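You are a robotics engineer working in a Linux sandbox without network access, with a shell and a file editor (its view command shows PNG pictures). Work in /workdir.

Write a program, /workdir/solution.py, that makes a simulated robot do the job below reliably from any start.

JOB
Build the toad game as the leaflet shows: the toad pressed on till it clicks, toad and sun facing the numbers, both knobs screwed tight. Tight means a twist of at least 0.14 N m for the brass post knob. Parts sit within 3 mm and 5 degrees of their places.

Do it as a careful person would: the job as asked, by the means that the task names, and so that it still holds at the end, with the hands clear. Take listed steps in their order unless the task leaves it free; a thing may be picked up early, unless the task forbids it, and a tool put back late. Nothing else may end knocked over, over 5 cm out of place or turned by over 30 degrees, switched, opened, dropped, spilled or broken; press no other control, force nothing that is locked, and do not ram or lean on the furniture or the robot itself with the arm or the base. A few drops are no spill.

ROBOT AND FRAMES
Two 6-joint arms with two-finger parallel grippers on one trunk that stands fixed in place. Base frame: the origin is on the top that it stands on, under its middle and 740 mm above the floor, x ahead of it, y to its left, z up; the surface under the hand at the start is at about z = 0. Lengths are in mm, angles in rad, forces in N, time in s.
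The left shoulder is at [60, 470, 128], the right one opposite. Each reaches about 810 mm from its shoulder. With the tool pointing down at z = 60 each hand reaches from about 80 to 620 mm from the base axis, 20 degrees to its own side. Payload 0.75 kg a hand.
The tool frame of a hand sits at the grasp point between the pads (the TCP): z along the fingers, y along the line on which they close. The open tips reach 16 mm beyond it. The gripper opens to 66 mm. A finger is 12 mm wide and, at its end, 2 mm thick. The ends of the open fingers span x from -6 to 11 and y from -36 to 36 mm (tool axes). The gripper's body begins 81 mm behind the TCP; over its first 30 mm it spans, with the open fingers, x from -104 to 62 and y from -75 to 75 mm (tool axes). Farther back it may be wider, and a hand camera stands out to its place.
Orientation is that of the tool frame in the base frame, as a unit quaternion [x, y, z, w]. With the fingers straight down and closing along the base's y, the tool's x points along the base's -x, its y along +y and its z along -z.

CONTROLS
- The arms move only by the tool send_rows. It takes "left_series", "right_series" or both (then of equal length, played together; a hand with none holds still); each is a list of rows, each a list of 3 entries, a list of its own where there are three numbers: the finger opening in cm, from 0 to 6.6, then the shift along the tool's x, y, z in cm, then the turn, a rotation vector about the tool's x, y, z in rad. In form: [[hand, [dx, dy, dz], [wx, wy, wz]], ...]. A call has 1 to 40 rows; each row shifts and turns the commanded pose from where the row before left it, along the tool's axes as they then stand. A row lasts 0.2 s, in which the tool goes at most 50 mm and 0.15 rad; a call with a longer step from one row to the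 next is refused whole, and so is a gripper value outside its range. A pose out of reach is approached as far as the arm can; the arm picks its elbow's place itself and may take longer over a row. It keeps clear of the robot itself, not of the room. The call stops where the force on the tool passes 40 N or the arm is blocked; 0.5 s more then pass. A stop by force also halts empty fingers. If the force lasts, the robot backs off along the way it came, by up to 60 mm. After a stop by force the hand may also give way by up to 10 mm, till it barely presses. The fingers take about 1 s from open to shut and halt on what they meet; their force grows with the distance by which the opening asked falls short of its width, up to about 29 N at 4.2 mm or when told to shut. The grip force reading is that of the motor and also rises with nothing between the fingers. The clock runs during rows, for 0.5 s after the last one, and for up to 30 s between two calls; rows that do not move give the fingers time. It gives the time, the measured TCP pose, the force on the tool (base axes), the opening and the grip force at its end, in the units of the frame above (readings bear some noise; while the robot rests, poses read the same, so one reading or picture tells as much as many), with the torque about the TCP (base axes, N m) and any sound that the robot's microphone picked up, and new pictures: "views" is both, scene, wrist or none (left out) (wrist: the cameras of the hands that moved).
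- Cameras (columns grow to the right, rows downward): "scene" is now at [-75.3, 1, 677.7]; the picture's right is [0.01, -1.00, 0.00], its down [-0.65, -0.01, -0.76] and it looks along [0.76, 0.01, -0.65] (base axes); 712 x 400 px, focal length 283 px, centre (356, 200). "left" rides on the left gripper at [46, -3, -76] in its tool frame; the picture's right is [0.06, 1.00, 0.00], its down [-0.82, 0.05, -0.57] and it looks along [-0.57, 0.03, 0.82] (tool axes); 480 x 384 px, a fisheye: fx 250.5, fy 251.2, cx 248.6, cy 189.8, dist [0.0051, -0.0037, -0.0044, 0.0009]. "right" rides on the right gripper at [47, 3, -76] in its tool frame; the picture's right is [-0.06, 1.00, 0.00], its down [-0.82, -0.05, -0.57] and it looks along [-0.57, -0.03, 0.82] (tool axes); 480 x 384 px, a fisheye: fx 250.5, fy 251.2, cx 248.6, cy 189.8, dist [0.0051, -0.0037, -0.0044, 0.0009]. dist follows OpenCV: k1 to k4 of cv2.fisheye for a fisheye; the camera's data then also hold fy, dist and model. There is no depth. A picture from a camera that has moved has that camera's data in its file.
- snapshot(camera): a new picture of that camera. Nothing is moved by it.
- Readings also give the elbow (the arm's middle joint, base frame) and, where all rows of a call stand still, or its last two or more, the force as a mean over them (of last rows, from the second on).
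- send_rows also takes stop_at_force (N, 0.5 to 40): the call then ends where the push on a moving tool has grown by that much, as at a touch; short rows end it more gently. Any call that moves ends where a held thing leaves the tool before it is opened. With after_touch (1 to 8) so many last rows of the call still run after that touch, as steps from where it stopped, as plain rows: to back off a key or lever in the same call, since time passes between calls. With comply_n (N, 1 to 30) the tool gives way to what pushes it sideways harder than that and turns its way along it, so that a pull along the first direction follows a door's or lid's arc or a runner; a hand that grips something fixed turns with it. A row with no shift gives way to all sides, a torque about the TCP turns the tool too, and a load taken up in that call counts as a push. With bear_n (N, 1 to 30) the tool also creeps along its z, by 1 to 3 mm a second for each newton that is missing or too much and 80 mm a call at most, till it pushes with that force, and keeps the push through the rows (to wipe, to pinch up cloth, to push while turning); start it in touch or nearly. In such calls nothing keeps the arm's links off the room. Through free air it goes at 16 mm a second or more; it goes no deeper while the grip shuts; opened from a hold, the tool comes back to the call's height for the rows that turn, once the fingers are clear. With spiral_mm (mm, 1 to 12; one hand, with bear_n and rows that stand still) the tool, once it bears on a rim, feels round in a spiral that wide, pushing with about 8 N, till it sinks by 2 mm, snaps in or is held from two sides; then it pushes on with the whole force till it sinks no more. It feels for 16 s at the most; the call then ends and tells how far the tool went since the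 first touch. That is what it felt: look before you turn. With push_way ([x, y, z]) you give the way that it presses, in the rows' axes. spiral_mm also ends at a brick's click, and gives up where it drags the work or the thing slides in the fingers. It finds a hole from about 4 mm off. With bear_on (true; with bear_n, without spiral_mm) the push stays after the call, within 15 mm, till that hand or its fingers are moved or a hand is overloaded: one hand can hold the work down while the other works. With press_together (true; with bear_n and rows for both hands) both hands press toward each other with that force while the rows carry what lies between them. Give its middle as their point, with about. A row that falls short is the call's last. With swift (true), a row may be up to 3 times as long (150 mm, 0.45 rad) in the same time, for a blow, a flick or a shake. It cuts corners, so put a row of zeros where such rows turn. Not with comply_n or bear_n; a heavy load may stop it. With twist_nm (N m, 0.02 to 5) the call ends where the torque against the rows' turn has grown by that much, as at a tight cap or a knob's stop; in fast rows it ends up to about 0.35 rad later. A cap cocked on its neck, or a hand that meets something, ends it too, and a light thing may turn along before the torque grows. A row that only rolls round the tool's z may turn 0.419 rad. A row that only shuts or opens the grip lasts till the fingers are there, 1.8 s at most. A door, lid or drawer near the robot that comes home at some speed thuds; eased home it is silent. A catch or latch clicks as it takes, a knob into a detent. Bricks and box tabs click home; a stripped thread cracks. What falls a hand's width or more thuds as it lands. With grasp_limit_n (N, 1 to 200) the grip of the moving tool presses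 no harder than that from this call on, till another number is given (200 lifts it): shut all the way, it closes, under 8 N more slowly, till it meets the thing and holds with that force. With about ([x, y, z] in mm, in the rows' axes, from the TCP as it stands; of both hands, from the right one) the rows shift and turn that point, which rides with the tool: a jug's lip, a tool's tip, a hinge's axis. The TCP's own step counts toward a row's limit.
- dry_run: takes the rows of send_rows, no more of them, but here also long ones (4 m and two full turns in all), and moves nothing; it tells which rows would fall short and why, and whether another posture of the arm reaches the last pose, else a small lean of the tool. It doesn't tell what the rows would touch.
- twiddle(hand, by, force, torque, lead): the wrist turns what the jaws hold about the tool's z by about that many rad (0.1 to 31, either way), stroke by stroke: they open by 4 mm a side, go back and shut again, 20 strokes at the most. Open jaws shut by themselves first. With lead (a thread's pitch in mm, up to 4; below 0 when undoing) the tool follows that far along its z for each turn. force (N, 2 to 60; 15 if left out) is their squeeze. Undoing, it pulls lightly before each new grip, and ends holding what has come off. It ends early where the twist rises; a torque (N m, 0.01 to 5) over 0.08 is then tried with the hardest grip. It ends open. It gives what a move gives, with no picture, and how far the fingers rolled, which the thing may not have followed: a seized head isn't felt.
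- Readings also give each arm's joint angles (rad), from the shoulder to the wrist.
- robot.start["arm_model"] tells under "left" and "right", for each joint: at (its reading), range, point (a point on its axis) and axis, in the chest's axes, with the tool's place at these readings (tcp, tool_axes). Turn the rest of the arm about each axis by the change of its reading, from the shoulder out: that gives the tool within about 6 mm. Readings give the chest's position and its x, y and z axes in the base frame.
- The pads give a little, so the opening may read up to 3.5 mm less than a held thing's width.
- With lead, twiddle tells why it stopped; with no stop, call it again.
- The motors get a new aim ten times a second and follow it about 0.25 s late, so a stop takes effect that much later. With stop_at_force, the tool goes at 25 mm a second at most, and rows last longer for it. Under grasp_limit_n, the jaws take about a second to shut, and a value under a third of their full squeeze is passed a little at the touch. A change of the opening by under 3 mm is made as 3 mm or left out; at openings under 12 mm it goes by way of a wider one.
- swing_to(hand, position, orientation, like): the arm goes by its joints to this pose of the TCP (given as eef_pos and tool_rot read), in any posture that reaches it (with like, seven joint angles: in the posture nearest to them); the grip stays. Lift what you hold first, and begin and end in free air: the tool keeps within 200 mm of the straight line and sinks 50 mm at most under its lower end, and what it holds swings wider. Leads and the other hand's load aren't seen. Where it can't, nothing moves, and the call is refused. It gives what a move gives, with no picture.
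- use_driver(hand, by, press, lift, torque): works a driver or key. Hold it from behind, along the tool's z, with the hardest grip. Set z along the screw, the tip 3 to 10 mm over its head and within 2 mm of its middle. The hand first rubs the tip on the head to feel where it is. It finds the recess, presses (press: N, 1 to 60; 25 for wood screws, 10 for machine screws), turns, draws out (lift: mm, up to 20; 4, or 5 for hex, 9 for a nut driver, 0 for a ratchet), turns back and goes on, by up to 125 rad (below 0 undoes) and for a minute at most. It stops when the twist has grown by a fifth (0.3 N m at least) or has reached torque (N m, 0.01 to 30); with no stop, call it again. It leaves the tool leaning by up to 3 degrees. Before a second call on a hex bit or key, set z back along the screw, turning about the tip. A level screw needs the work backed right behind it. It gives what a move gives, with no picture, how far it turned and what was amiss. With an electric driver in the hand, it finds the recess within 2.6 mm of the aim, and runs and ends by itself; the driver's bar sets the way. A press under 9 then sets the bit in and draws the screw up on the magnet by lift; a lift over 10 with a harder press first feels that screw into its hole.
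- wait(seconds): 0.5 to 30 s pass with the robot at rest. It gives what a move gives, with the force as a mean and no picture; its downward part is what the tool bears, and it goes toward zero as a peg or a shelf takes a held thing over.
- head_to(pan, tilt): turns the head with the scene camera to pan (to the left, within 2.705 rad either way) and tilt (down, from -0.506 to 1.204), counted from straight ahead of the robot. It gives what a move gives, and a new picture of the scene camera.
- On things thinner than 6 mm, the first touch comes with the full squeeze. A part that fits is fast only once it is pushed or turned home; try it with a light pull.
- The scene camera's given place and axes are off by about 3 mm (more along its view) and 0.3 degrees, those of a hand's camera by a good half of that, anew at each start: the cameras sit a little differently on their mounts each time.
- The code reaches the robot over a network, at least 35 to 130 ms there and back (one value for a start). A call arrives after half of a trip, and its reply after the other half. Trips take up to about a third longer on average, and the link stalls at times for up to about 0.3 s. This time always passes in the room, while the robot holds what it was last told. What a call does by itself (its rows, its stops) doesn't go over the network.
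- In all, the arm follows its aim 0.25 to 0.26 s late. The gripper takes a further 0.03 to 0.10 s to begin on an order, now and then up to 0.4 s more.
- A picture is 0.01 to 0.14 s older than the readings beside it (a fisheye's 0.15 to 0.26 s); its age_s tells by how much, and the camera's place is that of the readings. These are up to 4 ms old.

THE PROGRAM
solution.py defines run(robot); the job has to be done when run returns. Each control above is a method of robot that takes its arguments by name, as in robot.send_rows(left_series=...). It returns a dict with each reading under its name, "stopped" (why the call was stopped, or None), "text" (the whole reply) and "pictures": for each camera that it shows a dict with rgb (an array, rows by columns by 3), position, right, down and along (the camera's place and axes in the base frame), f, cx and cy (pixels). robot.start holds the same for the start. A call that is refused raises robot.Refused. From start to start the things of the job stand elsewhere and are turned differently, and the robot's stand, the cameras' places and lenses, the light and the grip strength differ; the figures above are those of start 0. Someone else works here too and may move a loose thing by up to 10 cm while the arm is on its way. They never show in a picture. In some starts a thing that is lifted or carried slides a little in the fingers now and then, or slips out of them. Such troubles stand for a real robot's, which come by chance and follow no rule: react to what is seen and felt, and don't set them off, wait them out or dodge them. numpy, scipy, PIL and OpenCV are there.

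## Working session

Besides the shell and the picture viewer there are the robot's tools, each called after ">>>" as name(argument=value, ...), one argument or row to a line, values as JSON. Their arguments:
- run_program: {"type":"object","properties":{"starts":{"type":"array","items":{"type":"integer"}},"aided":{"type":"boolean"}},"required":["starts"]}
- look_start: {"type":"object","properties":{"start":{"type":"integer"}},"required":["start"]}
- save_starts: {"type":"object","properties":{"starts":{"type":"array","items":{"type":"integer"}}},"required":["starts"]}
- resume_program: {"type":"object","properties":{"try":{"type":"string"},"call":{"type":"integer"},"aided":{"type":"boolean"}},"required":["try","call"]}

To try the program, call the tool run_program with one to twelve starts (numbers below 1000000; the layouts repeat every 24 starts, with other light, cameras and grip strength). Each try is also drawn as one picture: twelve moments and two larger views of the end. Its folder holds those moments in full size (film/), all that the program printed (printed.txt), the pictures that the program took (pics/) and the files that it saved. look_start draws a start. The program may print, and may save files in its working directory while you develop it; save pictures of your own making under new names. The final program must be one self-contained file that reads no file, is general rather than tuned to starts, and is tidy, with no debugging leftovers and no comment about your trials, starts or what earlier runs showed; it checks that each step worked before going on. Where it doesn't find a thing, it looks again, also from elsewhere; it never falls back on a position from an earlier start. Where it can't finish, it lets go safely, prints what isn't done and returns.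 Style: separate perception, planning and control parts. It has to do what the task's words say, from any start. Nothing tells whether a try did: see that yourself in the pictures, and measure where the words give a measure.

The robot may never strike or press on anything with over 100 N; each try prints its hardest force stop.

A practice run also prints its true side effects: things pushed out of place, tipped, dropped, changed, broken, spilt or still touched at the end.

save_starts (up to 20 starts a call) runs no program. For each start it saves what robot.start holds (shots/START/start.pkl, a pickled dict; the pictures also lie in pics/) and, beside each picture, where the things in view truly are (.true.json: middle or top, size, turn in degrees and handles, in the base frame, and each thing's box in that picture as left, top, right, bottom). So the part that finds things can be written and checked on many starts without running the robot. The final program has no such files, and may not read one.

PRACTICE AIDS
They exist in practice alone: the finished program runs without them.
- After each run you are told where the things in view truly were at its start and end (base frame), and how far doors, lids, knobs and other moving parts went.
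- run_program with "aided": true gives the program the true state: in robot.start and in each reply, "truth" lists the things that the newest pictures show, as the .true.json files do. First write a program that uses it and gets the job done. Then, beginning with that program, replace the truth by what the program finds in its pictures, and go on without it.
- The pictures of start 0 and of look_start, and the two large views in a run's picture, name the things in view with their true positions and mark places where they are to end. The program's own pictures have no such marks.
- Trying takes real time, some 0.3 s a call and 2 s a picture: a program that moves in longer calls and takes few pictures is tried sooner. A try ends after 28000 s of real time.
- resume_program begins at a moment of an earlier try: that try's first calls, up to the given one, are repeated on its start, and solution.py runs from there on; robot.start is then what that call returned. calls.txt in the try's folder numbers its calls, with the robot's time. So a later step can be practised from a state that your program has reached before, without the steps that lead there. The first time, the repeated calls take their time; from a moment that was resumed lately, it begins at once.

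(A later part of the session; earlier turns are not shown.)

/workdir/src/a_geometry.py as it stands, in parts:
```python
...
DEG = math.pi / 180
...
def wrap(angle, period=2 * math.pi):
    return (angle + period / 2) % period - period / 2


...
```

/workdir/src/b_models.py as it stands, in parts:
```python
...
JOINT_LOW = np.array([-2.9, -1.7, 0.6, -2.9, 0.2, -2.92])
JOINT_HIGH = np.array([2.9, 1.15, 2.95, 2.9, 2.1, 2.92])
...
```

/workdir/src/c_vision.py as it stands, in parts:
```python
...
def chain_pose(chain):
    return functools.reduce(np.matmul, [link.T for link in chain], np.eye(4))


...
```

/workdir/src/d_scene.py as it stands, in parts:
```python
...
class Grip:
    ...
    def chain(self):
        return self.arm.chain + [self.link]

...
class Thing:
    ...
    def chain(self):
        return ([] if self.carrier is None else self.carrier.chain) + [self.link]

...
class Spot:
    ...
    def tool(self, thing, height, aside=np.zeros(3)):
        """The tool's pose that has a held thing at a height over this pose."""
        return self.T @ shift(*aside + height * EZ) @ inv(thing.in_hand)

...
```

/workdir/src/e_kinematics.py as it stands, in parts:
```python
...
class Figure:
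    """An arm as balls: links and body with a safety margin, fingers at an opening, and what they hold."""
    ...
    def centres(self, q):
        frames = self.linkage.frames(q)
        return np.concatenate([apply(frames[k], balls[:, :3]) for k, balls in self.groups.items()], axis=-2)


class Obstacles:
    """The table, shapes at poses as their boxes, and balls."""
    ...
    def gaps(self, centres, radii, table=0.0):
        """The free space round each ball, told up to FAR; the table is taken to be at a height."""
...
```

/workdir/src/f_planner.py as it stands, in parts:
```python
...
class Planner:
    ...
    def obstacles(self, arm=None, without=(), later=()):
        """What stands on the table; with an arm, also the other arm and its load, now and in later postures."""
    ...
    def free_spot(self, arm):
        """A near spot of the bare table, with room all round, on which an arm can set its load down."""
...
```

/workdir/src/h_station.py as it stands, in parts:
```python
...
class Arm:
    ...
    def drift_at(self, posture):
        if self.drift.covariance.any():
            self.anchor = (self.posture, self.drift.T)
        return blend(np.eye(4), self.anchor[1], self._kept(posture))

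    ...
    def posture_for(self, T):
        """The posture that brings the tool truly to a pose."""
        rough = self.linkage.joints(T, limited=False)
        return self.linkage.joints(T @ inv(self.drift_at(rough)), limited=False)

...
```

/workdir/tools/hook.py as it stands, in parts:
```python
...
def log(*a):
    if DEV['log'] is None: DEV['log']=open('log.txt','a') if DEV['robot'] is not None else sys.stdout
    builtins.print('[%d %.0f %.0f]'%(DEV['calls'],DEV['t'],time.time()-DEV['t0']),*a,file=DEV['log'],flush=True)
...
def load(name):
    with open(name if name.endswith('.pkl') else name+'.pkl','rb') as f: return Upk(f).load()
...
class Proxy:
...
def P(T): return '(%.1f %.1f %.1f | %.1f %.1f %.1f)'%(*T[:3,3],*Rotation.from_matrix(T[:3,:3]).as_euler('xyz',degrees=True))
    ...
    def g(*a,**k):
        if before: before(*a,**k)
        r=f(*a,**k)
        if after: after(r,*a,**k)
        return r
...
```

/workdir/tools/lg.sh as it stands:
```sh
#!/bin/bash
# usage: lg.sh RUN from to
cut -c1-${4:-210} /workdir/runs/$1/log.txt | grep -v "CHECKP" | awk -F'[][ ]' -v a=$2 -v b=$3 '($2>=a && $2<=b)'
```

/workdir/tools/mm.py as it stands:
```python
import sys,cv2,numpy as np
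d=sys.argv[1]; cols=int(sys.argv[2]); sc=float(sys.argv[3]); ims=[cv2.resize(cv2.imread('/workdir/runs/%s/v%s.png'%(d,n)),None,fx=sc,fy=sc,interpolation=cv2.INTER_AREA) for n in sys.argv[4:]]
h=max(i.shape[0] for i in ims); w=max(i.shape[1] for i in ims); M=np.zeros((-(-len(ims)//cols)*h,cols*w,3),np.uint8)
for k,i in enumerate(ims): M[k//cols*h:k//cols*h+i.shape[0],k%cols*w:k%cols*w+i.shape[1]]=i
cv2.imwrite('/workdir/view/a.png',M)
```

```bash
cd /workdir; cat tools/mv.py; cat > /tmp/a1.py <<'E'
exec(open('/workdir/tools/mv.py').read())
J=load('/workdir/runs/053_start206/c448')
pl=J.planner; arm=J.station.arms[0]
print([ (t.kind,P(t.T)) for t in J.scene.things if t.carrier is None or t.held])
th=arm.load
sp=pl.free_spot(arm); print(P(sp.T))
T=sp.tool(th,0); q=arm.posture_for(T); print(P(T),q, JOINT_LOW,JOINT_HIGH)
fig=Figure(arm.linkage,arm.opening); g=pl.obstacles().gaps(fig.centres(q),fig.radii); print(g.min(),g.argmin(),len(g))
E
python3 /tmp/a1.py; cat src/a_geometry.py | sed -n 1,140p
```

```text
import glob
for _f in sorted(glob.glob('/workdir/src/*.py'))+['/workdir/tools/hook.py']: exec(compile(open(_f).read(),_f,'exec'))
def tool_of(st,h): return pose(Rotation.from_quat(st[h+'_tool_rot']).as_matrix(),st[h+'_eef_pos'])
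def onplane(pic,T,px,axis,val):
    r=pic.rays(px)@T[:3,:3].T; t=(val-T[axis,3])/r[...,axis]; return T[:3,3]+t[...,None]*r
def gridded(pic,s=2,roi=None,gamma=0.5,step=20):
    x0,y0,w,h=roi or (0,0,pic.width,pic.height)
    im=(255*(pic.rgb[y0:y0+h,x0:x0+w,::-1]/255.)**gamma).astype(np.uint8); im=cv2.resize(im,None,fx=s,fy=s,interpolation=cv2.INTER_CUBIC)
    for x in range(-(-x0//step)*step,x0+w,step):
        cv2.putText(im,str(x),(int((x-x0+.5)*s)-10,10),0,0.33,(0,255,255),1)
        for y in range(-(-y0//step)*step,y0+h,step): cv2.circle(im,(int((x-x0+.5)*s),int((y-y0+.5)*s)),1,(0,0,255),-1)
    for y in range(-(-y0//step)*step,y0+h,step): cv2.putText(im,str(y),(0,int((y-y0+.5)*s)+4),0,0.33,(0,255,255),1)
    return im
def rectify(v,T,a,b,axes='xz',at=0.0,s=4,gamma=.7,step=10):
    A,B=np.meshgrid(np.arange(a[0],a[1],1/s),np.arange(b[1],b[0],-1/s)); Q=np.full(A.shape+(3,),float(at)); Q[...,'xyz'.index(axes[0])]=A; Q[...,'xyz'.index(axes[1])]=B
    im=cv2.remap(v.picture.rgb[:,:,::-1].copy(),v.pixels(apply(T,Q)).astype(np.float32),None,cv2.INTER_CUBIC); im=(255*(im/255.)**gamma).astype(np.uint8)
    for x in range(int(np.ceil(a[0]/step))*step,a[1],step):
        for y in range(int(np.ceil(b[0]/step))*step,b[1],step): cv2.circle(im,(int((x-a[0])*s),int((b[1]-y)*s)),2 if x%(5*step)==0 and y%(5*step)==0 else 1,(255,0,0) if x==0 or y==0 else (0,255,0),-1)
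    return im
def zoom(v,thing,size=110,s=3,gamma=.75,lines=True,items=None):
    u=v.pixels(thing.middle if hasattr(thing,'middle') else thing)
    return draw(v,s,gamma,(u[0]-size/2,u[1]-size/2,size,size),(items or [thing]) if lines else [])
def truth_poses(things):
    out=[]
    for t in things:
        k=KN.get(t['name']) or ('board tray' if t['centre'][1]>0 else 'deck tray'); sh=SHAPES[k]; c=t['centre']
        T=flat(c[0],c[1],t['yaw']*DEG,t['foot_top_z'][0])@shift(-sh.centre[0],-sh.centre[1])
        out.append((k,T,t['tilt']))
    return out
def layout(s):
    th={}
    for n in (s%24,s%24+24):
      for f in glob.glob(f'/workdir/shots/{n}/pics/000_*.true.json'):
        for t in json.load(open(f))['things']:
            if not any(k[0]==t['name'] and norm(np.subtract(k[1],t['centre']))<4 for k in th): th[(t['name'],tuple(t['centre']))]=t
    out=truth_poses(th.values()); ks=[o[0] for o in out]; get=lambda k:[o[1] for o in out if o[0]==k][0]
    if 'board tray' not in ks: out.append(('board tray',get('sun board')@shift(0,-122,-5),0))
    if 'deck tray' not in ks: out.append(('deck tray',get('deck')@shift(0,-50,-23),0))
    if 'leaflet' not in ks: out.append(('leaflet',flat(200,0,90*DEG),0))
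    return out
class Fake:
    Refused=Exception
    def __init__(s,n): s.start=pickle.load(open(f'/workdir/shots/{n}/start.pkl','rb'))
    def snapshot(s,camera): return s.start
def bundle(pairs,free,build,Pm,names,spreads,sd=2.0):
    from scipy.spatial import cKDTree
    col={l:6*k for k,l in enumerate(free)}; n=6*len(free); N=n+len(names); P0=dict(Pm)
    stiff=np.concatenate([np.r_[np.broadcast_to(mm,3),np.broadcast_to(dg,3)*DEG] for mm,dg in free.values()])**-2.0
    for sp in spreads:
        sh=build(Pm); Dp=[]
        for k in names:
            Q=dict(Pm); Q[k]+=0.01; s2=build(Q); d,j=cKDTree(s2.point).query(sh.point); dd=(s2.point[j]-sh.point)/0.01; dd[d>0.05]=0; Dp.append(dd)
        Dp=np.array(Dp); H=np.diag(np.r_[stiff,np.full(len(names),sd**-2)]); g=np.r_[stiff*np.concatenate([step_between(l.T,l.home) for l in free]),[(P0[k]-Pm[k])/sd**2 for k in names]]; ee=[]
        for v,it,tag in pairs:
            if tag: it.shape=sh
        for v,it,tag in pairs:
            m=EdgeMatch(v,it)
            if not len(m.points): continue
            m.seek(math.ceil(2.5*sp)); miss,share,local=m.residuals(sp); cam=v.T
            pull=np.einsum('ni,nij->nj',m.normal,v.picture.slopes(local))@cam[:3,:3].T
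            Jm=np.zeros((len(miss),N)); link_slopes(it.chain,1,apply(cam,local),pull,col,Jm); link_slopes(v.chain,-1,apply(cam,local),pull,col,Jm)
            if tag: Jm[:,n:]=np.einsum('knj,nj->nk',Dp[:,m.index],pull@it.T[:3,:3]); ee.append(support([m]))
            W=Jm.T*(share*m.extent/(10*sp**2)); H+=W@Jm; g+=W@miss
        C=np.linalg.inv(H); st=C@g
        for l,k in col.items(): l.T=l.T@step_pose(st[k:k+6])
        for k,d in zip(names,st[n:]): Pm[k]+=float(d)
    sh=build(Pm)
    for v,it,tag in pairs:
        if tag: it.shape=sh
    print('support %.2f'%np.mean(ee),' '.join('%s=%.2f(%.2f)'%(k,Pm[k],s) for k,s in zip(names,np.sqrt(np.diag(C)[n:]))))
[('cabinet', '(428.8 -42.4 0.0 | 0.0 0.0 90.1)'), ('deck tray', '(467.6 -344.2 0.0 | -0.0 0.0 90.1)'), ('leaflet', '(183.8 -5.4 0.0 | 0.0 0.0 91.2)'), ('board tray', '(482.5 276.1 0.0 | -0.0 0.0 88.4)'), ('knob', '(467.7 -506.9 -1.5 | -1.8 0.7 0.3)'), ('knob', '(546.2 474.7 27.2 | 1.4 1.4 135.1)')]
(545.0 475.0 0.0 | 0.0 0.0 135.1)
(545.0 478.0 18.3 | 178.2 -20.6 -89.4) [-0.16  0.65  1.4   0.39  1.2   1.25] [-2.9  -1.7   0.6  -2.9   0.2  -2.92] [2.9  1.15 2.95 2.9  2.1  2.92]
-8.1211590978745 65 97
import collections
import copy
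import functools
import itertools
import math

import cv2
import numpy as np
from scipy import ndimage
from scipy.spatial import ConvexHull
from scipy.spatial.distance import cdist
from scipy.spatial.transform import Rotation


class Trouble(Exception):
    """Something did not work as planned."""


# =============================================================================
# GEOMETRY: poses are 4 x 4 matrices, lengths are mm, angles rad
# =============================================================================
DEG = math.pi / 180
EX, EY, EZ = np.eye(3)


def unit(v):
    v = np.asarray(v, float)
    return v / np.maximum(np.linalg.norm(v, axis=-1, keepdims=True), 1e-12)


def norm(v):
    return float(np.linalg.norm(v))


def wrap(angle, period=2 * math.pi):
    return (angle + period / 2) % period - period / 2


def pose(rotation=None, position=None):
    T = np.eye(4)
    if rotation is not None:
        T[:3, :3] = rotation
    if position is not None:
        T[:3, 3] = position
    return T


def shift(x=0.0, y=0.0, z=0.0):
    return pose(position=(x, y, z))


def rotation(vector):
    return cv2.Rodrigues(np.asarray(vector, float).reshape(3, 1))[0]


def rotvec(R):
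    return Rotation.from_matrix(R[:3, :3]).as_rotvec()


def turn(axis, angle):
    """The pose that turns about a unit axis; a stack of them for a row of angles."""
    angle, cross = np.asarray(angle, float)[..., None, None], np.zeros((4, 4))
    cross[:3, :3] = np.cross(np.eye(3), axis)
    return np.eye(4) + np.sin(angle) * cross + (1 - np.cos(angle)) * (cross @ cross)


def slide(axis, distance):
    """The pose that shifts along an axis; a stack of them for a row of distances."""
    return np.eye(4) + np.asarray(distance, float)[..., None, None] * (pose(position=axis) - np.eye(4))


def combos(*factors):
    """All products of one pose from each factor, which is a pose or a stack of them."""
    poses = np.eye(4)[None]
    for factor in factors:
        poses = (poses[:, None] @ np.reshape(factor, (1, -1, 4, 4))).reshape(-1, 4, 4)
    return poses


def span(low, high, step):
    return np.arange(low, high + step / 100, step)


def turns(axis, step_deg, low_deg=0, high_deg=359):
    return turn(axis, span(low_deg, high_deg, step_deg) * DEG)


def flat(x, y, yaw, z=0.0):
    """An upright pose."""
    return shift(x, y, z) @ turn(EZ, yaw)


def inv(T):
    back = np.array(T, float)
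    back[..., :3, :3] = np.swapaxes(T[..., :3, :3], -1, -2)
    back[..., :3, 3:] = -back[..., :3, :3] @ T[..., :3, 3:]
    return back


def apply(T, points):
    """The points moved by a pose, or by each of a stack of poses."""
    return np.asarray(points, float) @ np.swapaxes(T[..., :3, :3], -1, -2) + (T[:, None, :3, 3] if T.ndim > 2 else T[:3, 3])


def moved(T, vector):
    """T shifted along the axes of the frame that it is given in."""
    return pose(position=vector) @ T


def yaw_of(T):
    return math.atan2(T[1, 0] - T[0, 1], T[0, 0] + T[1, 1])


def tilt_of(T):
    return math.acos(np.clip(T[2, 2], -1, 1))


def step_pose(step):
    """The pose of a small step: three shifts, then a rotation vector."""
    return pose(rotation(step[3:]), step[:3])


def step_between(A, B):
    """The step, in the axes of A, that leads from A to B."""
    D = inv(A) @ B
    return np.r_[D[:3, 3], rotvec(D)]


def blend(A, B, share):
    return A @ step_pose(step_between(A, B) * share)


def gap_between(A, B):
    step = step_between(A, B)
    return norm(step[:3]), norm(step[3:])


class Solid:
    """A convex body, given by its corners in the frame `place`, in which its bounding box is taken too."""
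```

```bash
cd /workdir; cat >> /tmp/a1.py <<'E'
print(P(arm.drift.T),P(arm.drift_at(q)),P(arm.linkage.tool(q)), fig.centres(q)[65],fig.radii[65])
print(P(th.in_hand))
for t in J.scene.things:
    if not t.held: print(t.kind,P(t.T),Obstacles([(t.shape,t.T)]).gaps(fig.centres(q),fig.radii,table=-1e3).min())
E
python3 /tmp/a1.py | tail -18; python3 tools/mm.py 053_start206 2 0.6 417 424
```

```text
-8.1211590978745 65 97
(2.5 1.0 -10.4 | -0.8 -0.8 -0.4) (2.5 1.0 -10.3 | -0.8 -0.8 -0.4) (545.8 476.6 7.8 | 179.2 -21.4 -89.8) [559.51 473.76  -6.32] 1.8
(-3.6 -0.6 18.2 | 164.0 13.2 133.4)
cabinet (428.8 -42.4 0.0 | 0.0 0.0 90.1) 40.0
deck (428.8 -42.6 58.0 | -0.0 -0.0 90.1) 40.0
deck tray (467.6 -344.2 0.0 | -0.0 0.0 90.1) 40.0
leaflet (183.8 -5.4 0.0 | 0.0 0.0 91.2) 40.0
board tray (482.5 276.1 0.0 | -0.0 0.0 88.4) 40.0
sun board (360.0 277.7 5.0 | -0.0 0.0 88.3) 40.0
side board (406.1 275.9 5.0 | -0.0 0.0 88.6) 40.0
side board (450.2 273.3 5.0 | -0.0 0.0 87.6) 40.0
divider (428.7 -7.4 10.0 | 0.0 0.0 -179.9) 40.0
divider (428.9 -77.4 10.0 | 0.0 0.0 0.1) 40.0
toad (562.0 -263.9 5.0 | -0.0 -0.0 94.0) 40.0
wheel (552.3 -367.3 5.9 | -0.5 0.3 6.6) 40.0
knob (467.7 -506.9 -1.5 | -1.8 0.7 0.3) 40.0
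bridge (595.3 208.2 5.0 | 0.0 0.0 -90.9) 40.0
bridge (600.4 304.5 5.0 | 0.0 -0.0 -36.3) 40.0
```

View /workdir/view/a.png

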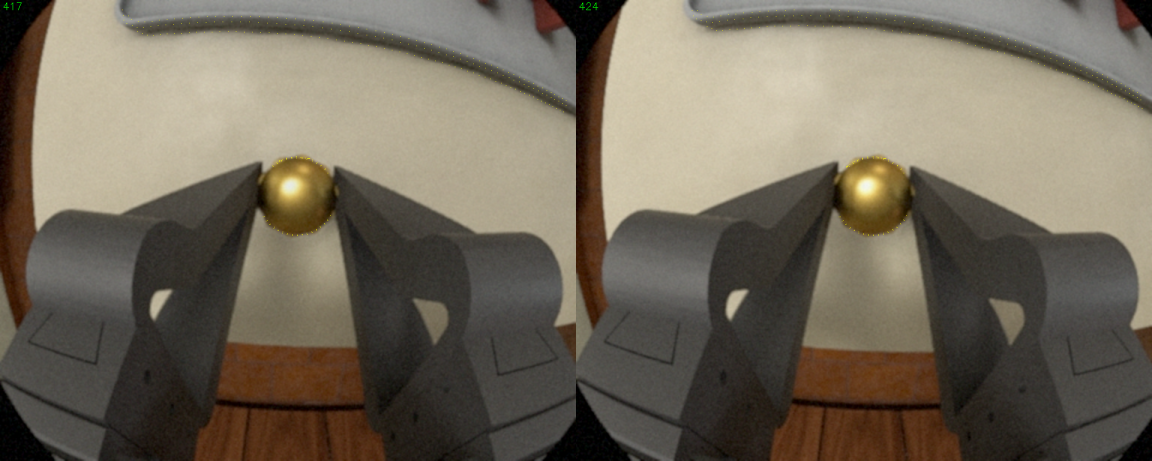

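```bash
cd /workdir; grep -E "stroke|tighten|REPLY|PRINT|=====|true knob|fingers" runs/053_start212/log.txt | awk -F'[][ ]' '$2>880' | cut -c1-200 | head -120
```

```text
[914 1511 3237] ===== build_in knob
[925 1548 3287] fingers 0 [24.5]
[966 1615 3427] fingers 0 [25.4]
[971 1623 3450] stroke False 6.6 False
[971 1623 3450]   true knob [299.0, 271.0, 9.0] -99.0 0 [0.0, 19.0] believed (297.6 271.0 2.3 | -5.1 21.2 88.5) [297. 274.  11.]
[971 1623 3450]   true knob [338.0, -127.0, 120.0] 174.0 0 [111.0, 130.0] believed (337.2 -125.8 112.6 | 0.0 0.0 78.2) [ 337. -126.  122.]
[975 1630 3458] fingers 0 [24.6]
[980 1639 3481] stroke False 5.9 False
[980 1639 3481]   true knob [299.0, 271.0, 9.0] -99.0 0 [0.0, 19.0] believed (297.6 271.0 2.3 | -5.1 21.2 88.5) [297. 274.  11.]
[980 1639 3481]   true knob [338.0, -127.0, 120.0] -103.0 0 [110.0, 129.0] believed (337.0 -125.8 111.9 | 0.0 0.0 78.2) [ 337. -126.  121.]
[985 1647 3491] fingers 0 [24.8]
[989 1654 3511] stroke False 5.2 False
[989 1654 3511]   true knob [299.0, 271.0, 9.0] -99.0 0 [0.0, 19.0] believed (297.6 271.0 2.3 | -5.1 21.2 88.5) [297. 274.  11.]
[989 1654 3511]   true knob [338.0, -127.0, 119.0] -13.0 0 [110.0, 128.0] believed (337.0 -125.8 111.2 | 0.0 0.0 78.3) [ 337. -126.  120.]
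[994 1664 3523] fingers 0 [25.8]
[998 1672 3543] stroke False 4.2 False
[998 1672 3543]   true knob [299.0, 271.0, 9.0] -99.0 0 [0.0, 19.0] believed (297.6 271.0 2.3 | -5.1 21.2 88.5) [297. 274.  11.]
[998 1672 3543]   true knob [338.0, -127.0, 118.0] 71.0 0 [109.0, 127.0] believed (337.0 -125.8 110.2 | 0.0 0.0 78.2) [ 337. -126.  119.]
[1003 1680 3554] fingers 0 [25.8]
[1007 1688 3572] stroke False 3.4 False
[1007 1688 3572]   true knob [299.0, 271.0, 9.0] -99.0 0 [0.0, 19.0] believed (297.6 271.0 2.3 | -5.1 21.2 88.5) [297. 274.  11.]
[1007 1688 3572]   true knob [338.0, -127.0, 117.0] 152.0 0 [108.0, 127.0] believed (336.8 -125.8 109.4 | 0.0 0.0 78.2) [ 337. -126.  119.]
[1012 1696 3581] fingers 0 [26.1]
[1016 1707 3618] stroke False 2.8 False
[1016 1707 3618]   true knob [299.0, 271.0, 9.0] -99.0 0 [0.0, 19.0] believed (297.6 271.0 2.3 | -5.1 21.2 88.5) [297. 274.  11.]
[1016 1707 3618]   true knob [338.0, -127.0, 117.0] -128.0 0 [107.0, 126.0] believed (337.2 -125.8 108.8 | 0.0 0.0 78.2) [ 337. -126.  118.]
[1021 1715 3629] fingers 0 [25.6]
[1025 1726 3662] stroke False 2.0 False
[1025 1726 3662]   true knob [299.0, 271.0, 9.0] -99.0 0 [0.0, 19.0] believed (297.6 271.0 2.3 | -5.1 21.2 88.5) [297. 274.  11.]
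[1025 1726 3662]   true knob [338.0, -127.0, 116.0] -49.0 0 [106.0, 125.0] believed (337.0 -125.8 108.0 | 0.0 0.0 78.2) [ 337. -126.  117.]
[1029 1734 3673] fingers 0 [24.3]
[1031 1739 3687] REPLY send_rows stopped in row 15 (right hand): the torque grew by the amount asked; the commanded pose is now the measured one | ["right joints allow a turn about the tool's z of: [3
[1034 1742 3697] tighten True 0.23
[1036 1744 3703] stroke True 1.1 False
[1036 1744 3703]   true knob [299.0, 271.0, 9.0] -99.0 0 [0.0, 19.0] believed (297.6 271.0 2.3 | -5.1 21.2 88.5) [297. 274.  11.]
[1036 1744 3703]   true knob [338.0, -127.0, 115.0] -161.0 0 [106.0, 125.0] believed (337.0 -125.8 107.1 | 0.0 0.0 78.2) [ 337. -126.  116.]
[1040 1750 3712] fingers 0 [26.1]
[1042 1753 3719] REPLY send_rows stopped in row 3 (right hand): the torque grew by the amount asked; the commanded pose is now the measured one | ["right joints allow a turn about the tool's z of: [5.
[1053 1765 3755] tighten False 0.10
[1055 1767 3761] stroke False 0.8 True
[1055 1767 3761]   true knob [299.0, 271.0, 9.0] -99.0 0 [0.0, 19.0] believed (297.6 271.0 2.3 | -5.1 21.2 88.5) [297. 274.  11.]
[1055 1767 3761]   true knob [338.0, -127.0, 115.0] -161.0 0 [106.0, 125.0] believed (337.0 -125.9 106.8 | 0.0 0.0 78.2) [ 337. -126.  116.]
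[1060 1773 3770] fingers 0 [26.1]
[1062 1776 3777] REPLY send_rows stopped in row 2 (right hand): the torque grew by the amount asked; the commanded pose is now the measured one | ["right joints allow a turn about the tool's z of: [5.
[1073 1788 3818] tighten False 0.17
[1075 1790 3825] stroke False 0.7 False
[1075 1790 3825]   true knob [299.0, 271.0, 9.0] -99.0 0 [0.0, 19.0] believed (297.6 271.0 2.3 | -5.1 21.2 88.5) [297. 274.  11.]
[1075 1790 3825]   true knob [338.0, -127.0, 115.0] -158.0 0 [106.0, 125.0] believed (336.9 -125.8 106.7 | 0.0 -0.0 78.2) [ 337. -126.  116.]
[1079 1795 3832] fingers 0 [25.9]
[1081 1798 3841] REPLY send_rows stopped in row 3 (right hand): the torque grew by the amount asked; the commanded pose is now the measured one | ["right joints allow a turn about the tool's z of: [5.
[1087 1805 3863] tighten True 0.25
[1089 1807 3869] stroke True 0.8 False
[1089 1807 3869]   true knob [299.0, 271.0, 9.0] -99.0 0 [0.0, 19.0] believed (297.6 271.0 2.3 | -5.1 21.2 88.5) [297. 274.  11.]
[1089 1807 3869]   true knob [338.0, -127.0, 115.0] -162.0 0 [106.0, 125.0] believed (336.9 -125.8 106.8 | 0.0 0.0 78.2) [ 337. -126.  116.]
[1094 1813 3879] fingers 0 [25.9]
[1096 1816 3886] REPLY send_rows stopped in row 3 (right hand): the torque grew by the amount asked; the commanded pose is now the measured one | ["right joints allow a turn about the tool's z of: [5.
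[1107 1829 3925] tighten False 0.01
[1109 1831 3932] stroke False 0.7 True
[1109 1831 3932]   true knob [299.0, 271.0, 9.0] -99.0 0 [0.0, 19.0] believed (297.6 271.0 2.3 | -5.1 21.2 88.5) [297. 274.  11.]
[1109 1831 3932]   true knob [338.0, -127.0, 115.0] -163.0 0 [106.0, 125.0] believed (336.8 -125.9 106.7 | 0.0 -0.0 78.1) [ 337. -126.  116.]
[1113 1836 3940] fingers 0 [26.1]
[1115 1838 3947] REPLY send_rows stopped in row 2 (right hand): the torque grew by the amount asked; the commanded pose is now the measured one | ["right joints allow a turn about the tool's z of: [5.
[1126 1850 3987] tighten False 0.24
[1128 1854 3997] stroke False 1.0 False
[1128 1854 3997]   true knob [299.0, 271.0, 9.0] -99.0 0 [0.0, 19.0] believed (297.6 271.0 2.3 | -5.1 21.2 88.5) [297. 274.  11.]
[1128 1854 3997]   true knob [338.0, -127.0, 115.0] -157.0 0 [106.0, 125.0] believed (337.0 -125.8 107.0 | 0.0 0.0 78.1) [ 337. -126.  116.]
[1133 1860 4007] fingers 0 [25.9]
[1135 1863 4016] REPLY send_rows stopped in row 3 (right hand): the torque grew by the amount asked; the commanded pose is now the measured one | ["right joints allow a turn about the tool's z of: [5.
[1139 1868 4032] tighten True 0.24
[1141 1871 4038] stroke True 0.8 False
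[1141 1871 4038]   true knob [299.0, 271.0, 9.0] -99.0 0 [0.0, 19.0] believed (297.6 271.0 2.3 | -5.1 21.2 88.5) [297. 274.  11.]
[1141 1871 4038]   true knob [338.0, -127.0, 115.0] -162.0 0 [106.0, 125.0] believed (336.9 -125.9 106.8 | 0.0 0.0 78.1) [ 337. -126.  116.]
[1141 1871 4038] PRINT Trouble: the knob did not become tight.
[1156 1897 4074] fingers 0 [25.9]
[1158 1899 4082] REPLY send_rows stopped in row 2 (right hand): the torque grew by the amount asked; the commanded pose is now the measured one | ["right joints allow a turn about the tool's z of: [5.
[1169 1911 4123] tighten False 0.01
[1171 1914 4130] stroke False 0.7 False
[1171 1914 4130]   true knob [299.0, 271.0, 9.0] -99.0 0 [0.0, 19.0] believed (297.6 270.9 2.2 | -5.1 21.4 88.4) [297. 274.  11.]
[1171 1914 4130]   true knob [338.0, -127.0, 115.0] -158.0 0 [106.0, 125.0] believed (336.9 -126.0 106.7 | 0.0 0.0 78.2) [ 337. -126.  116.]
[1177 1921 4142] fingers 0 [26.1]
[1179 1924 4152] REPLY send_rows stopped in row 3 (right hand): the torque grew by the amount asked; the commanded pose is now the measured one | ["right joints allow a turn about the tool's z of: [5.
[1185 1931 4175] tighten True 0.26
[1187 1934 4182] stroke True 0.8 False
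[1187 1934 4182]   true knob [299.0, 271.0, 9.0] -99.0 0 [0.0, 19.0] believed (297.6 270.9 2.2 | -5.1 21.4 88.4) [297. 274.  11.]
[1187 1934 4182]   true knob [338.0, -127.0, 115.0] -163.0 0 [106.0, 125.0] believed (336.8 -126.1 106.8 | 0.0 0.0 78.2) [ 337. -126.  116.]
[1192 1940 4192] fingers 0 [25.9]
[1194 1943 4200] REPLY send_rows stopped in row 3 (right hand): the torque grew by the amount asked; the commanded pose is now the measured one | ["right joints allow a turn about the tool's z of: [5.
[1205 1956 4240] tighten False 0.10
[1207 1958 4245] stroke False 0.8 True
[1207 1958 4245]   true knob [299.0, 271.0, 9.0] -99.0 0 [0.0, 19.0] believed (297.6 270.9 2.2 | -5.1 21.4 88.4) [297. 274.  11.]
[1207 1958 4245]   true knob [338.0, -127.0, 115.0] -165.0 0 [106.0, 125.0] believed (336.8 -126.0 106.8 | 0.0 0.0 78.1) [ 337. -126.  116.]
[1212 1964 4254] fingers 0 [25.9]
[1214 1966 4261] REPLY send_rows stopped in row 2 (right hand): the torque grew by the amount asked; the commanded pose is now the measured one | ["right joints allow a turn about the tool's z of: [5.
[1218 1971 4275] tighten True 0.22
[1220 1973 4281] stroke True 0.9 False
[1220 1973 4281]   true knob [299.0, 271.0, 9.0] -99.0 0 [0.0, 19.0] believed (297.6 270.9 2.2 | -5.1 21.4 88.4) [297. 274.  11.]
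[1220 1973 4281]   true knob [338.0, -127.0, 115.0] -165.0 0 [106.0, 125.0] believed (336.8 -125.9 106.9 | 0.0 0.0 78.1) [ 337. -126.  116.]
[1225 1979 4290] fingers 0 [25.9]
[1227 1982 4297] REPLY send_rows stopped in row 3 (right hand): the torque grew by the amount asked; the commanded pose is now the measured one | ["right joints allow a turn about the tool's z of: [5.
[1238 1993 4332] tighten False 0.05
[1240 1996 4339] stroke False 0.8 True
[1240 1996 4339]   true knob [299.0, 271.0, 9.0] -99.0 0 [0.0, 19.0] believed (297.6 270.9 2.2 | -5.1 21.4 88.4) [297. 274.  11.]
[1240 1996 4339]   true knob [338.0, -127.0, 115.0] -165.0 0 [106.0, 125.0] believed (336.8 -126.0 106.8 | 0.0 0.0 78.1) [ 337. -126.  116.]
[1245 2001 4347] fingers 0 [25.9]
[1247 2004 4354] REPLY send_rows stopped in row 2 (right hand): the torque grew by the amount asked; the commanded pose is now the measured one | ["right joints allow a turn about the tool's z of: [5.
[1258 2016 4391] tighten False 0.02
[1260 2018 4397] stroke False 0.9 False
[1260 2018 4397]   true knob [299.0, 271.0, 9.0] -99.0 0 [0.0, 19.0] believed (297.6 270.9 2.2 | -5.1 21.4 88.4) [297. 274.  11.]
[1260 2018 4397]   true knob [338.0, -127.0, 115.0] -165.0 0 [106.0, 125.0] believed (337.0 -126.0 106.9 | 0.0 0.0 78.1) [ 337. -126.  116.]
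[1264 2022 4403] fingers 0 [25.9]
[1266 2024 4409] REPLY send_rows stopped in row 2 (right hand): the torque grew by the amount asked; the commanded pose is now the measured one | ["right joints allow a turn about the tool's z of: [5.
[1270 2029 4421] tighten True 0.28
[1272 2031 4426] stroke True 0.6 False
[1272 2031 4426]   true knob [299.0, 271.0, 9.0] -99.0 0 [0.0, 19.0] believed (297.6 270.9 2.2 | -5.1 21.4 88.4) [297. 274.  11.]
[1272 2031 4426]   true knob [338.0, -127.0, 115.0] -170.0 0 [106.0, 125.0] believed (336.9 -126.1 106.6 | 0.0 -0.0 78.1) [ 337. -126.  116.]
[1277 2036 4433] fingers 0 [25.1]
[1279 2038 4439] REPLY send_rows stopped in row 3 (right hand): the torque grew by the amount asked; the commanded pose is now the measured one | ["right joints allow a turn about the tool's z of: [5.
[1282 2042 4447] tighten True 0.38
[1284 2044 4453] stroke True 0.9 True
[1284 2044 4453]   true knob [299.0, 271.0, 9.0] -99.0 0 [0.0, 19.0] believed (297.6 270.9 2.2 | -5.1 21.4 88.4) [297. 274.  11.]
```

```bash
cd /workdir; ls runs/053_start212 | grep -v "^v[0-9]" | tr '\n' ' '; tail -5 runs/053_start212/printed.txt; tools/lg.sh 053_start200 470 560 250
```

```text
c0.pkl c1287.pkl c1611.pkl c167.pkl c286.pkl c358.pkl c427.pkl c44.pkl c552.pkl c614.pkl c671.pkl c720.pkl c77.pkl c777.pkl c833.pkl c914.pkl calls.txt film film.png log.txt pics printed.txt solution.py [409] Trouble: the knob sits askew in the hand.
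[1141] Trouble: the knob did not become tight.
[1539] Trouble: the knob did not become tight.
[1612] open {} calls 1612 t 2513 real 5466
[470 799 2037] lowered (3.81 -0.03 -4.98 | 0.38 0.32 0.16) [-1.9 -1.2  7.7]
[474 802 2046] watch x -0.0..-0.0 y -2.0..-2.0 z 10.7..11.3 | x -0.6..-0.5 y -2.1..-2.0 z 10.4..10.6 [0.72 0.95]
[482 811 2062] watch x 0.4..0.6 y 1.2..1.4 z 16.1..16.2 | x 0.6..0.8 y 1.2..1.3 z 16.4..16.5 [0.73 0.95]
[483 811 2065] slow swing 2.0
[487 816 2072] lowered (1.47 1.63 -1.00 | 0.03 -0.14 -0.00) [ 0.7 -0.6  0.6]
[491 819 2080] watch x -1.7..-1.7 y -0.1..-0.1 z 6.3..6.4 | x -1.5..-1.5 y -0.3..-0.2 z 5.2..5.6 [0.74 0.95]
[492 819 2083] slow swing 1.8
[495 824 2089] lowered (2.62 0.51 -3.19 | -0.01 0.17 0.13) [-0.4 -1.4  7.4]
[495 824 2089] INSERTED toad x -0.7..-0.6 y -1.5..-1.4 z 1.3..1.5
[501 829 2098] watch x -0.7..-0.6 y -1.5..-1.4 z 1.3..1.5 | x -0.4..0.1 y -0.1..0.3 z 1.1..1.7 [0.75 0.96]
[501 829 2099] sight toad True [0.75 0.96] (394.2 -45.4 67.6 | 0.6 -0.3 93.4) x -0.5..0.2 y -0.2..0.4 z 1.0..1.8
[501 829 2099]   true cabinet [417.0, -41.0, 59.0] 93.0 0 [0.0, 117.0] believed (423.6 -43.2 0.0 | -0.0 -0.0 92.6) [424. -43.  58.]
[501 829 2099]   true toad [392.0, -42.0, 96.0] 94.0 0 [67.0, 124.0] believed (394.3 -45.2 66.1 | -0.0 -0.1 92.7) [397. -45.  94.]
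[509 843 2120] slow swing 1.6
[512 852 2140] REPLY send_rows stopped in row 14 (right hand): the force on the tool passed its limit at 45 N (the readings are from after the stop); the commanded pose is now the measured one | ["right joints allow a turn about the tool's z of: [4.7
[514 856 2152] REPLY send_rows stopped in row 14 (right hand): the force on the tool passed its limit at 44 N (the readings are from after the stop); the commanded pose is now the measured one | ["right joints allow a turn about the tool's z of: [4.7
[517 860 2158] PRINT Trouble: the toad did not click.
[519 861 2161] table [('cabinet', 0.95), ('deck tray', 0.94), ('leaflet', 0.86), ('board tray', 0.94)]
[526 872 2176] REPLY send_rows None | ["right joints allow a turn about the tool's z of: [4.887, -1.047]", 'heard: snap', 'stops so far: 2, the hardest at 45 N']
[529 876 2182] ===== build_in wheel
[531 878 2185] table [('cabinet', 0.94), ('deck tray', 0.94), ('leaflet', 0.87), ('board tray', 0.94)]
[531 878 2185] ROUTE wheel right fit 4.0 pad[ 0  0 13] lean20 w22 (468.6 -40.3 72.8 | 0.0 0.0 -87.5) None
[535 885 2194] sight wheel True [0.85 0.95] (587.9 -327.3 5.0 | -0.0 0.0 149.9) 
[538 889 2199] sight wheel True [0.87 0.95] (587.2 -326.0 5.0 | -0.0 0.0 149.3) 
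[541 894 2203] fingers 0 [19.0]
[544 896 2210] sight wheel True [0.9  0.96] (586.8 -325.9 26.9 | 0.4 -0.6 149.5) 
[544 896 2210] ROUTE wheel right fit 2.1 pad[ 0  0 14] lean20 w19 (468.6 -42.1 72.8 | -0.0 0.0 -87.3) None
[548 909 2229] sight wheel True [0.88 0.93] (469.0 -42.8 109.4 | 0.2 1.1 -86.6) 
[554 926 2262] in hand (0.91 -0.06 0.51 | 0.00 -0.42 -0.01)
[554 926 2263] sight wheel True [0.82 0.93] (469.3 -41.7 107.9 | 0.3 -0.1 -86.4) 
[554 926 2263] observed 3 x 2.3..2.3 y -0.4..0.5 z 34.8..34.9 (1.10 0.02 -0.30 | 0.24 -0.00 -1.11) [0.91 0.95]
[559 935 2279] watch x 0.4..0.4 y 0.3..0.3 z 20.9..21.1 | x -0.0..-0.0 y -0.2..-0.2 z 19.7..19.9 [0.81 0.92]
[560 935 2282] slow swing 2.3
```

```bash
cd /workdir; cat > /tmp/a2.py <<'E'
exec(open('/workdir/tools/mv.py').read())
import re
rows=[]
for run in ['053_start212','053_start205','053_start200','053_start199','053_start195']:
    L=open(f'/workdir/runs/{run}/log.txt').read().split('\n')
    vs=sorted(int(f.split('/v')[-1][:-4]) for f in glob.glob(f'/workdir/runs/{run}/v*.pkl'))
    yaw=None; w=None; tw=None
    for i,l in enumerate(L):
        if '=====' in l: yaw=None
        m=re.match(r'\[(\d+) .*\] fingers 0 \[([\d.]+)\]',l)
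        if m: w=(int(m[1]),float(m[2])); tw=None
        m=re.match(r'.*\] tighten (\w+) ([-\d.]+)',l)
        if m: tw=(m[1],m[2])
        m=re.match(r'\[(\d+) .*\] stroke (\w+) ([-\d.]+)',l)
        if m:
            ks=[re.match(r'.*true knob \[([-\d.]+), ([-\d.]+), ([-\d.]+)\] ([-\d.]+)',x) for x in L[i+1:i+3]]
            ks=[k for k in ks if k and float(k[3])>100]
            v=load(f'/workdir/runs/{run}/v%03d'%max(c for c in vs if c<w[0])); H=chain_pose(v.chain[:-1])
            k=min(ks,key=lambda k:abs(float(k[2])-H[1,3]))
            hy=math.degrees(math.atan2(H[1,1],H[0,1]))
            if yaw is not None: rows.append((run[-3:],w[0],w[1],round(hy-yaw,1),float(m[3]),tw,round(wrap(float(k[4])-yaw,360))))
            yaw=float(k[4])
d=np.array([(r[2],r[3]) for r in rows])
for n in (3,4,5,6,7,8,9,10,12,14,16,18,20):
    A=np.c_[np.cos(n*d[:,1]*DEG),np.sin(n*d[:,1]*DEG),np.ones(len(d))]; c,res,*_=np.linalg.lstsq(A,d[:,0],rcond=None); print(n,np.round(c,2),np.round(np.sqrt(res/len(d)),2))
for r in rows:
    if r[5]: print(r, round(r[3]%45))
E
python3 /tmp/a2.py
```

```text
3 [ 0.09 -0.31 25.24] [0.57]
4 [ 0.05 -0.19 25.37] [0.6]
5 [ 0.1   0.27 25.24] [0.58]
6 [-0.15 -0.18 25.28] [0.59]
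7 [-0.1  -0.14 25.32] [0.6]
8 [ 0.96  0.09 25.14] [0.27]
9 [-0.2   0.07 25.29] [0.59]
10 [-0.03 -0.03 25.32] [0.61]
12 [-0.18  0.05 25.34] [0.6]
14 [-0.12 -0.14 25.28] [0.6]
16 [ 0.38 -0.27 25.44] [0.55]
18 [-0.09  0.06 25.33] [0.61]
20 [-0.06  0.35 25.34] [0.56]
('212', 1029, 24.3, -22.3, 1.1, ('True', '0.23'), -112) 23
('212', 1040, 26.1, 92.4, 0.8, ('False', '0.10'), 0) 2
('212', 1060, 26.1, 91.0, 0.7, ('False', '0.17'), 3) 1
('212', 1079, 25.9, 85.9, 0.8, ('True', '0.25'), -4) 41
('212', 1094, 25.9, 93.6, 0.7, ('False', '0.01'), -1) 4
('212', 1113, 26.1, 92.7, 1.0, ('False', '0.24'), 6) 3
('212', 1133, 25.9, 85.8, 0.8, ('True', '0.24'), -5) 41
('212', 1156, 25.9, 94.5, 0.7, ('False', '0.01'), 4) 4
('212', 1177, 26.1, 88.7, 0.8, ('True', '0.26'), -5) 44
('212', 1192, 25.9, 95.1, 0.8, ('False', '0.10'), -2) 5
('212', 1212, 25.9, 96.4, 0.9, ('True', '0.22'), 0) 6
('212', 1225, 25.9, 95.9, 0.8, ('False', '0.05'), 0) 6
('212', 1245, 25.9, 95.2, 0.9, ('False', '0.02'), 0) 5
('212', 1264, 25.9, 97.8, 0.6, ('True', '0.28'), -5) 8
('212', 1277, 25.1, 103.9, 0.9, ('True', '0.38'), -2) 14
('212', 1416, 25.4, -9.3, 1.0, ('True', '0.27'), 127) 36
('212', 1431, 26.1, -133.0, 0.6, ('False', '0.03'), -1) 2
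('212', 1452, 26.1, -133.7, 0.2, ('False', '0.17'), 4) 1
('212', 1471, 26.1, -139.1, 0.7, ('True', '0.23'), -5) 41
('212', 1483, 26.1, -133.7, 0.7, ('False', '0.03'), 0) 1
('212', 1504, 26.1, -135.3, 0.8, ('True', '0.25'), 3) 45
('212', 1524, 26.1, -133.2, 0.6, ('False', '0.05'), 0) 2
('212', 1554, 26.1, -136.5, 0.6, ('False', '0.25'), 0) 44
('212', 1575, 26.1, -138.6, 0.2, ('True', '0.22'), 0) 41
('212', 1593, 25.9, -139.2, 0.2, ('True', '0.22'), 0) 41
('205', 1117, 24.9, -235.5, 1.4, ('True', '0.22'), 125) 34
('205', 1130, 25.8, 3.7, 0.8, ('True', '0.26'), -3) 4
('205', 1299, 24.9, -56.1, 1.2, ('True', '0.24'), -148) 34
('205', 1314, 25.8, 91.7, 0.8, ('True', '0.27'), -5) 2
('200', 1132, 25.5, -236.3, 1.2, ('True', '0.28'), -98) 34
('200', 1145, 25.9, -140.3, 0.7, ('True', '0.30'), -2) 40
('200', 1283, 25.0, -10.8, 1.0, ('True', '0.22'), -160) 34
('200', 1297, 25.0, -213.0, 0.5, ('True', '0.36'), -9) 12
('199', 1127, 25.5, -144.9, 1.3, ('True', '0.24'), -160) 35
('199', 1139, 24.9, -346.3, 0.8, ('True', '0.22'), -5) 14
('199', 1272, 24.5, -56.0, 1.5, ('True', '0.22'), -145) 34
('199', 1285, 26.0, 91.3, 1.2, ('True', '0.23'), -4) 1
('195', 1073, 24.1, -202.2, 0.7, ('True', '0.26'), -115) 23
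('195', 1088, 25.5, -82.9, 0.5, ('True', '0.29'), -5) 7
('195', 1220, 24.5, -288.0, 0.8, ('True', '0.24'), -130) 27
('195', 1236, 24.1, -160.2, 0.6, ('True', '0.28'), -3) 20
```

```bash
cd /workdir; ls runs/053_start200/v5[0-3]*.png | tr '\n' ' '; sed -n 503,530p runs/053_start200/calls.txt | cut -c1-260; python3 tools/mm.py 053_start200 2 0.7 507 523
```

```text
runs/053_start200/v500.png runs/053_start200/v501.png runs/053_start200/v505.png runs/053_start200/v519.png runs/053_start200/v523.png runs/053_start200/v531.png runs/053_start200/v535.png runs/053_start200/v538.png 503 834.6 s send_rows
504 835.8 s wait
505 836.1 s snapshot
506 838.3 s send_rows
507 839.3 s swing_to
508 842.6 s send_rows
509 844.2 s swing_to
510 847.2 s send_rows
511 848.2 s send_rows
512 851.8 s send_rows
513 852.7 s swing_to
514 856.2 s send_rows
515 857.1 s swing_to
516 858.3 s send_rows
517 860.0 s send_rows
518 861.3 s wait
519 861.5 s snapshot
520 863.3 s send_rows
521 864.9 s send_rows
522 866.1 s wait
523 866.4 s snapshot
524 868.5 s send_rows
525 869.4 s swing_to
526 872.2 s send_rows
527 873.2 s swing_to
528 874.4 s send_rows
529 876.2 s send_rows
530 877.5 s wait[ WARN:0@0.009] global loadsave.cpp:275 findDecoder imread_('/workdir/runs/053_start200/v507.png'): can't open/read file: check file path/integrity
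Traceback (most recent call last):
  File "/workdir/tools/mm.py", line 2, in <module>
    d=sys.argv[1]; cols=int(sys.argv[2]); sc=float(sys.argv[3]); ims=[cv2.resize(cv2.imread('/workdir/runs/%s/v%s.png'%(d,n)),None,fx=sc,fy=sc,interpolation=cv2.INTER_AREA) for n in sys.argv[4:]]
                                                                      ~~~~~~~~~~^^^^^^^^^^^^^^^^^^^^^^^^^^^^^^^^^^^^^^^^^^^^^^^^^^^^^^^^^^^^^^^^^^^^^^^^^^^^^^^^^^^^^^^^^^^^
cv2.error: OpenCV(4.12.0) /io/opencv/modules/imgproc/src/resize.cpp:4208: error: (-215:Assertion failed) !ssize.empty() in function 'resize'
```

```bash
cd /workdir; python3 tools/mm.py 053_start200 3 0.62 505 523 531; for r in 195 199 205 212; do grep -B1 -A1 "heard: snap" runs/053_start$r/log.txt | cut -c1-150; done
```

```text
[564 968 2377]   true toad [404.0, -45.0, 96.0] 89.0 0 [67.0, 124.0] believed (402.8 -45.7 66.2 | 0.0 0.0 89.9) [406. -46.  94.]
[573 983 2400] REPLY send_rows None | ["right joints allow a turn about the tool's z of: [1.745, -4.363]", 'heard: snap']
[576 987 2407] ===== build_in wheel
[499 860 2174]   true toad [394.0, 15.0, 96.0] 93.0 0 [67.0, 124.0] believed (395.6 15.4 66.2 | -0.2 -0.1 92.1) [399.  15.  94.]
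[507 874 2193] REPLY send_rows None | ["right joints allow a turn about the tool's z of: [4.887, -1.047]", 'heard: snap']
[510 878 2199] ===== build_in wheel
[563 943 2269]   true toad [399.0, -44.0, 96.0] 90.0 0 [67.0, 124.0] believed (401.6 -46.2 66.1 | -0.1 -0.1 88.8) [405. -46.  94.]
[570 956 2287] REPLY send_rows None | ["right joints allow a turn about the tool's z of: [1.745, -4.363]", 'heard: snap']
[573 960 2294] ===== build_in wheel
[540 937 2246]   true toad [406.0, 2.0, 96.0] 92.0 0 [67.0, 124.0] believed (402.4 2.8 66.2 | -0.1 -0.0 93.0) [405.   3.  94.]
[549 953 2267] REPLY send_rows None | ["right joints allow a turn about the tool's z of: [4.887, -1.047]", 'heard: snap']
[552 958 2274] ===== build_in wheel
```

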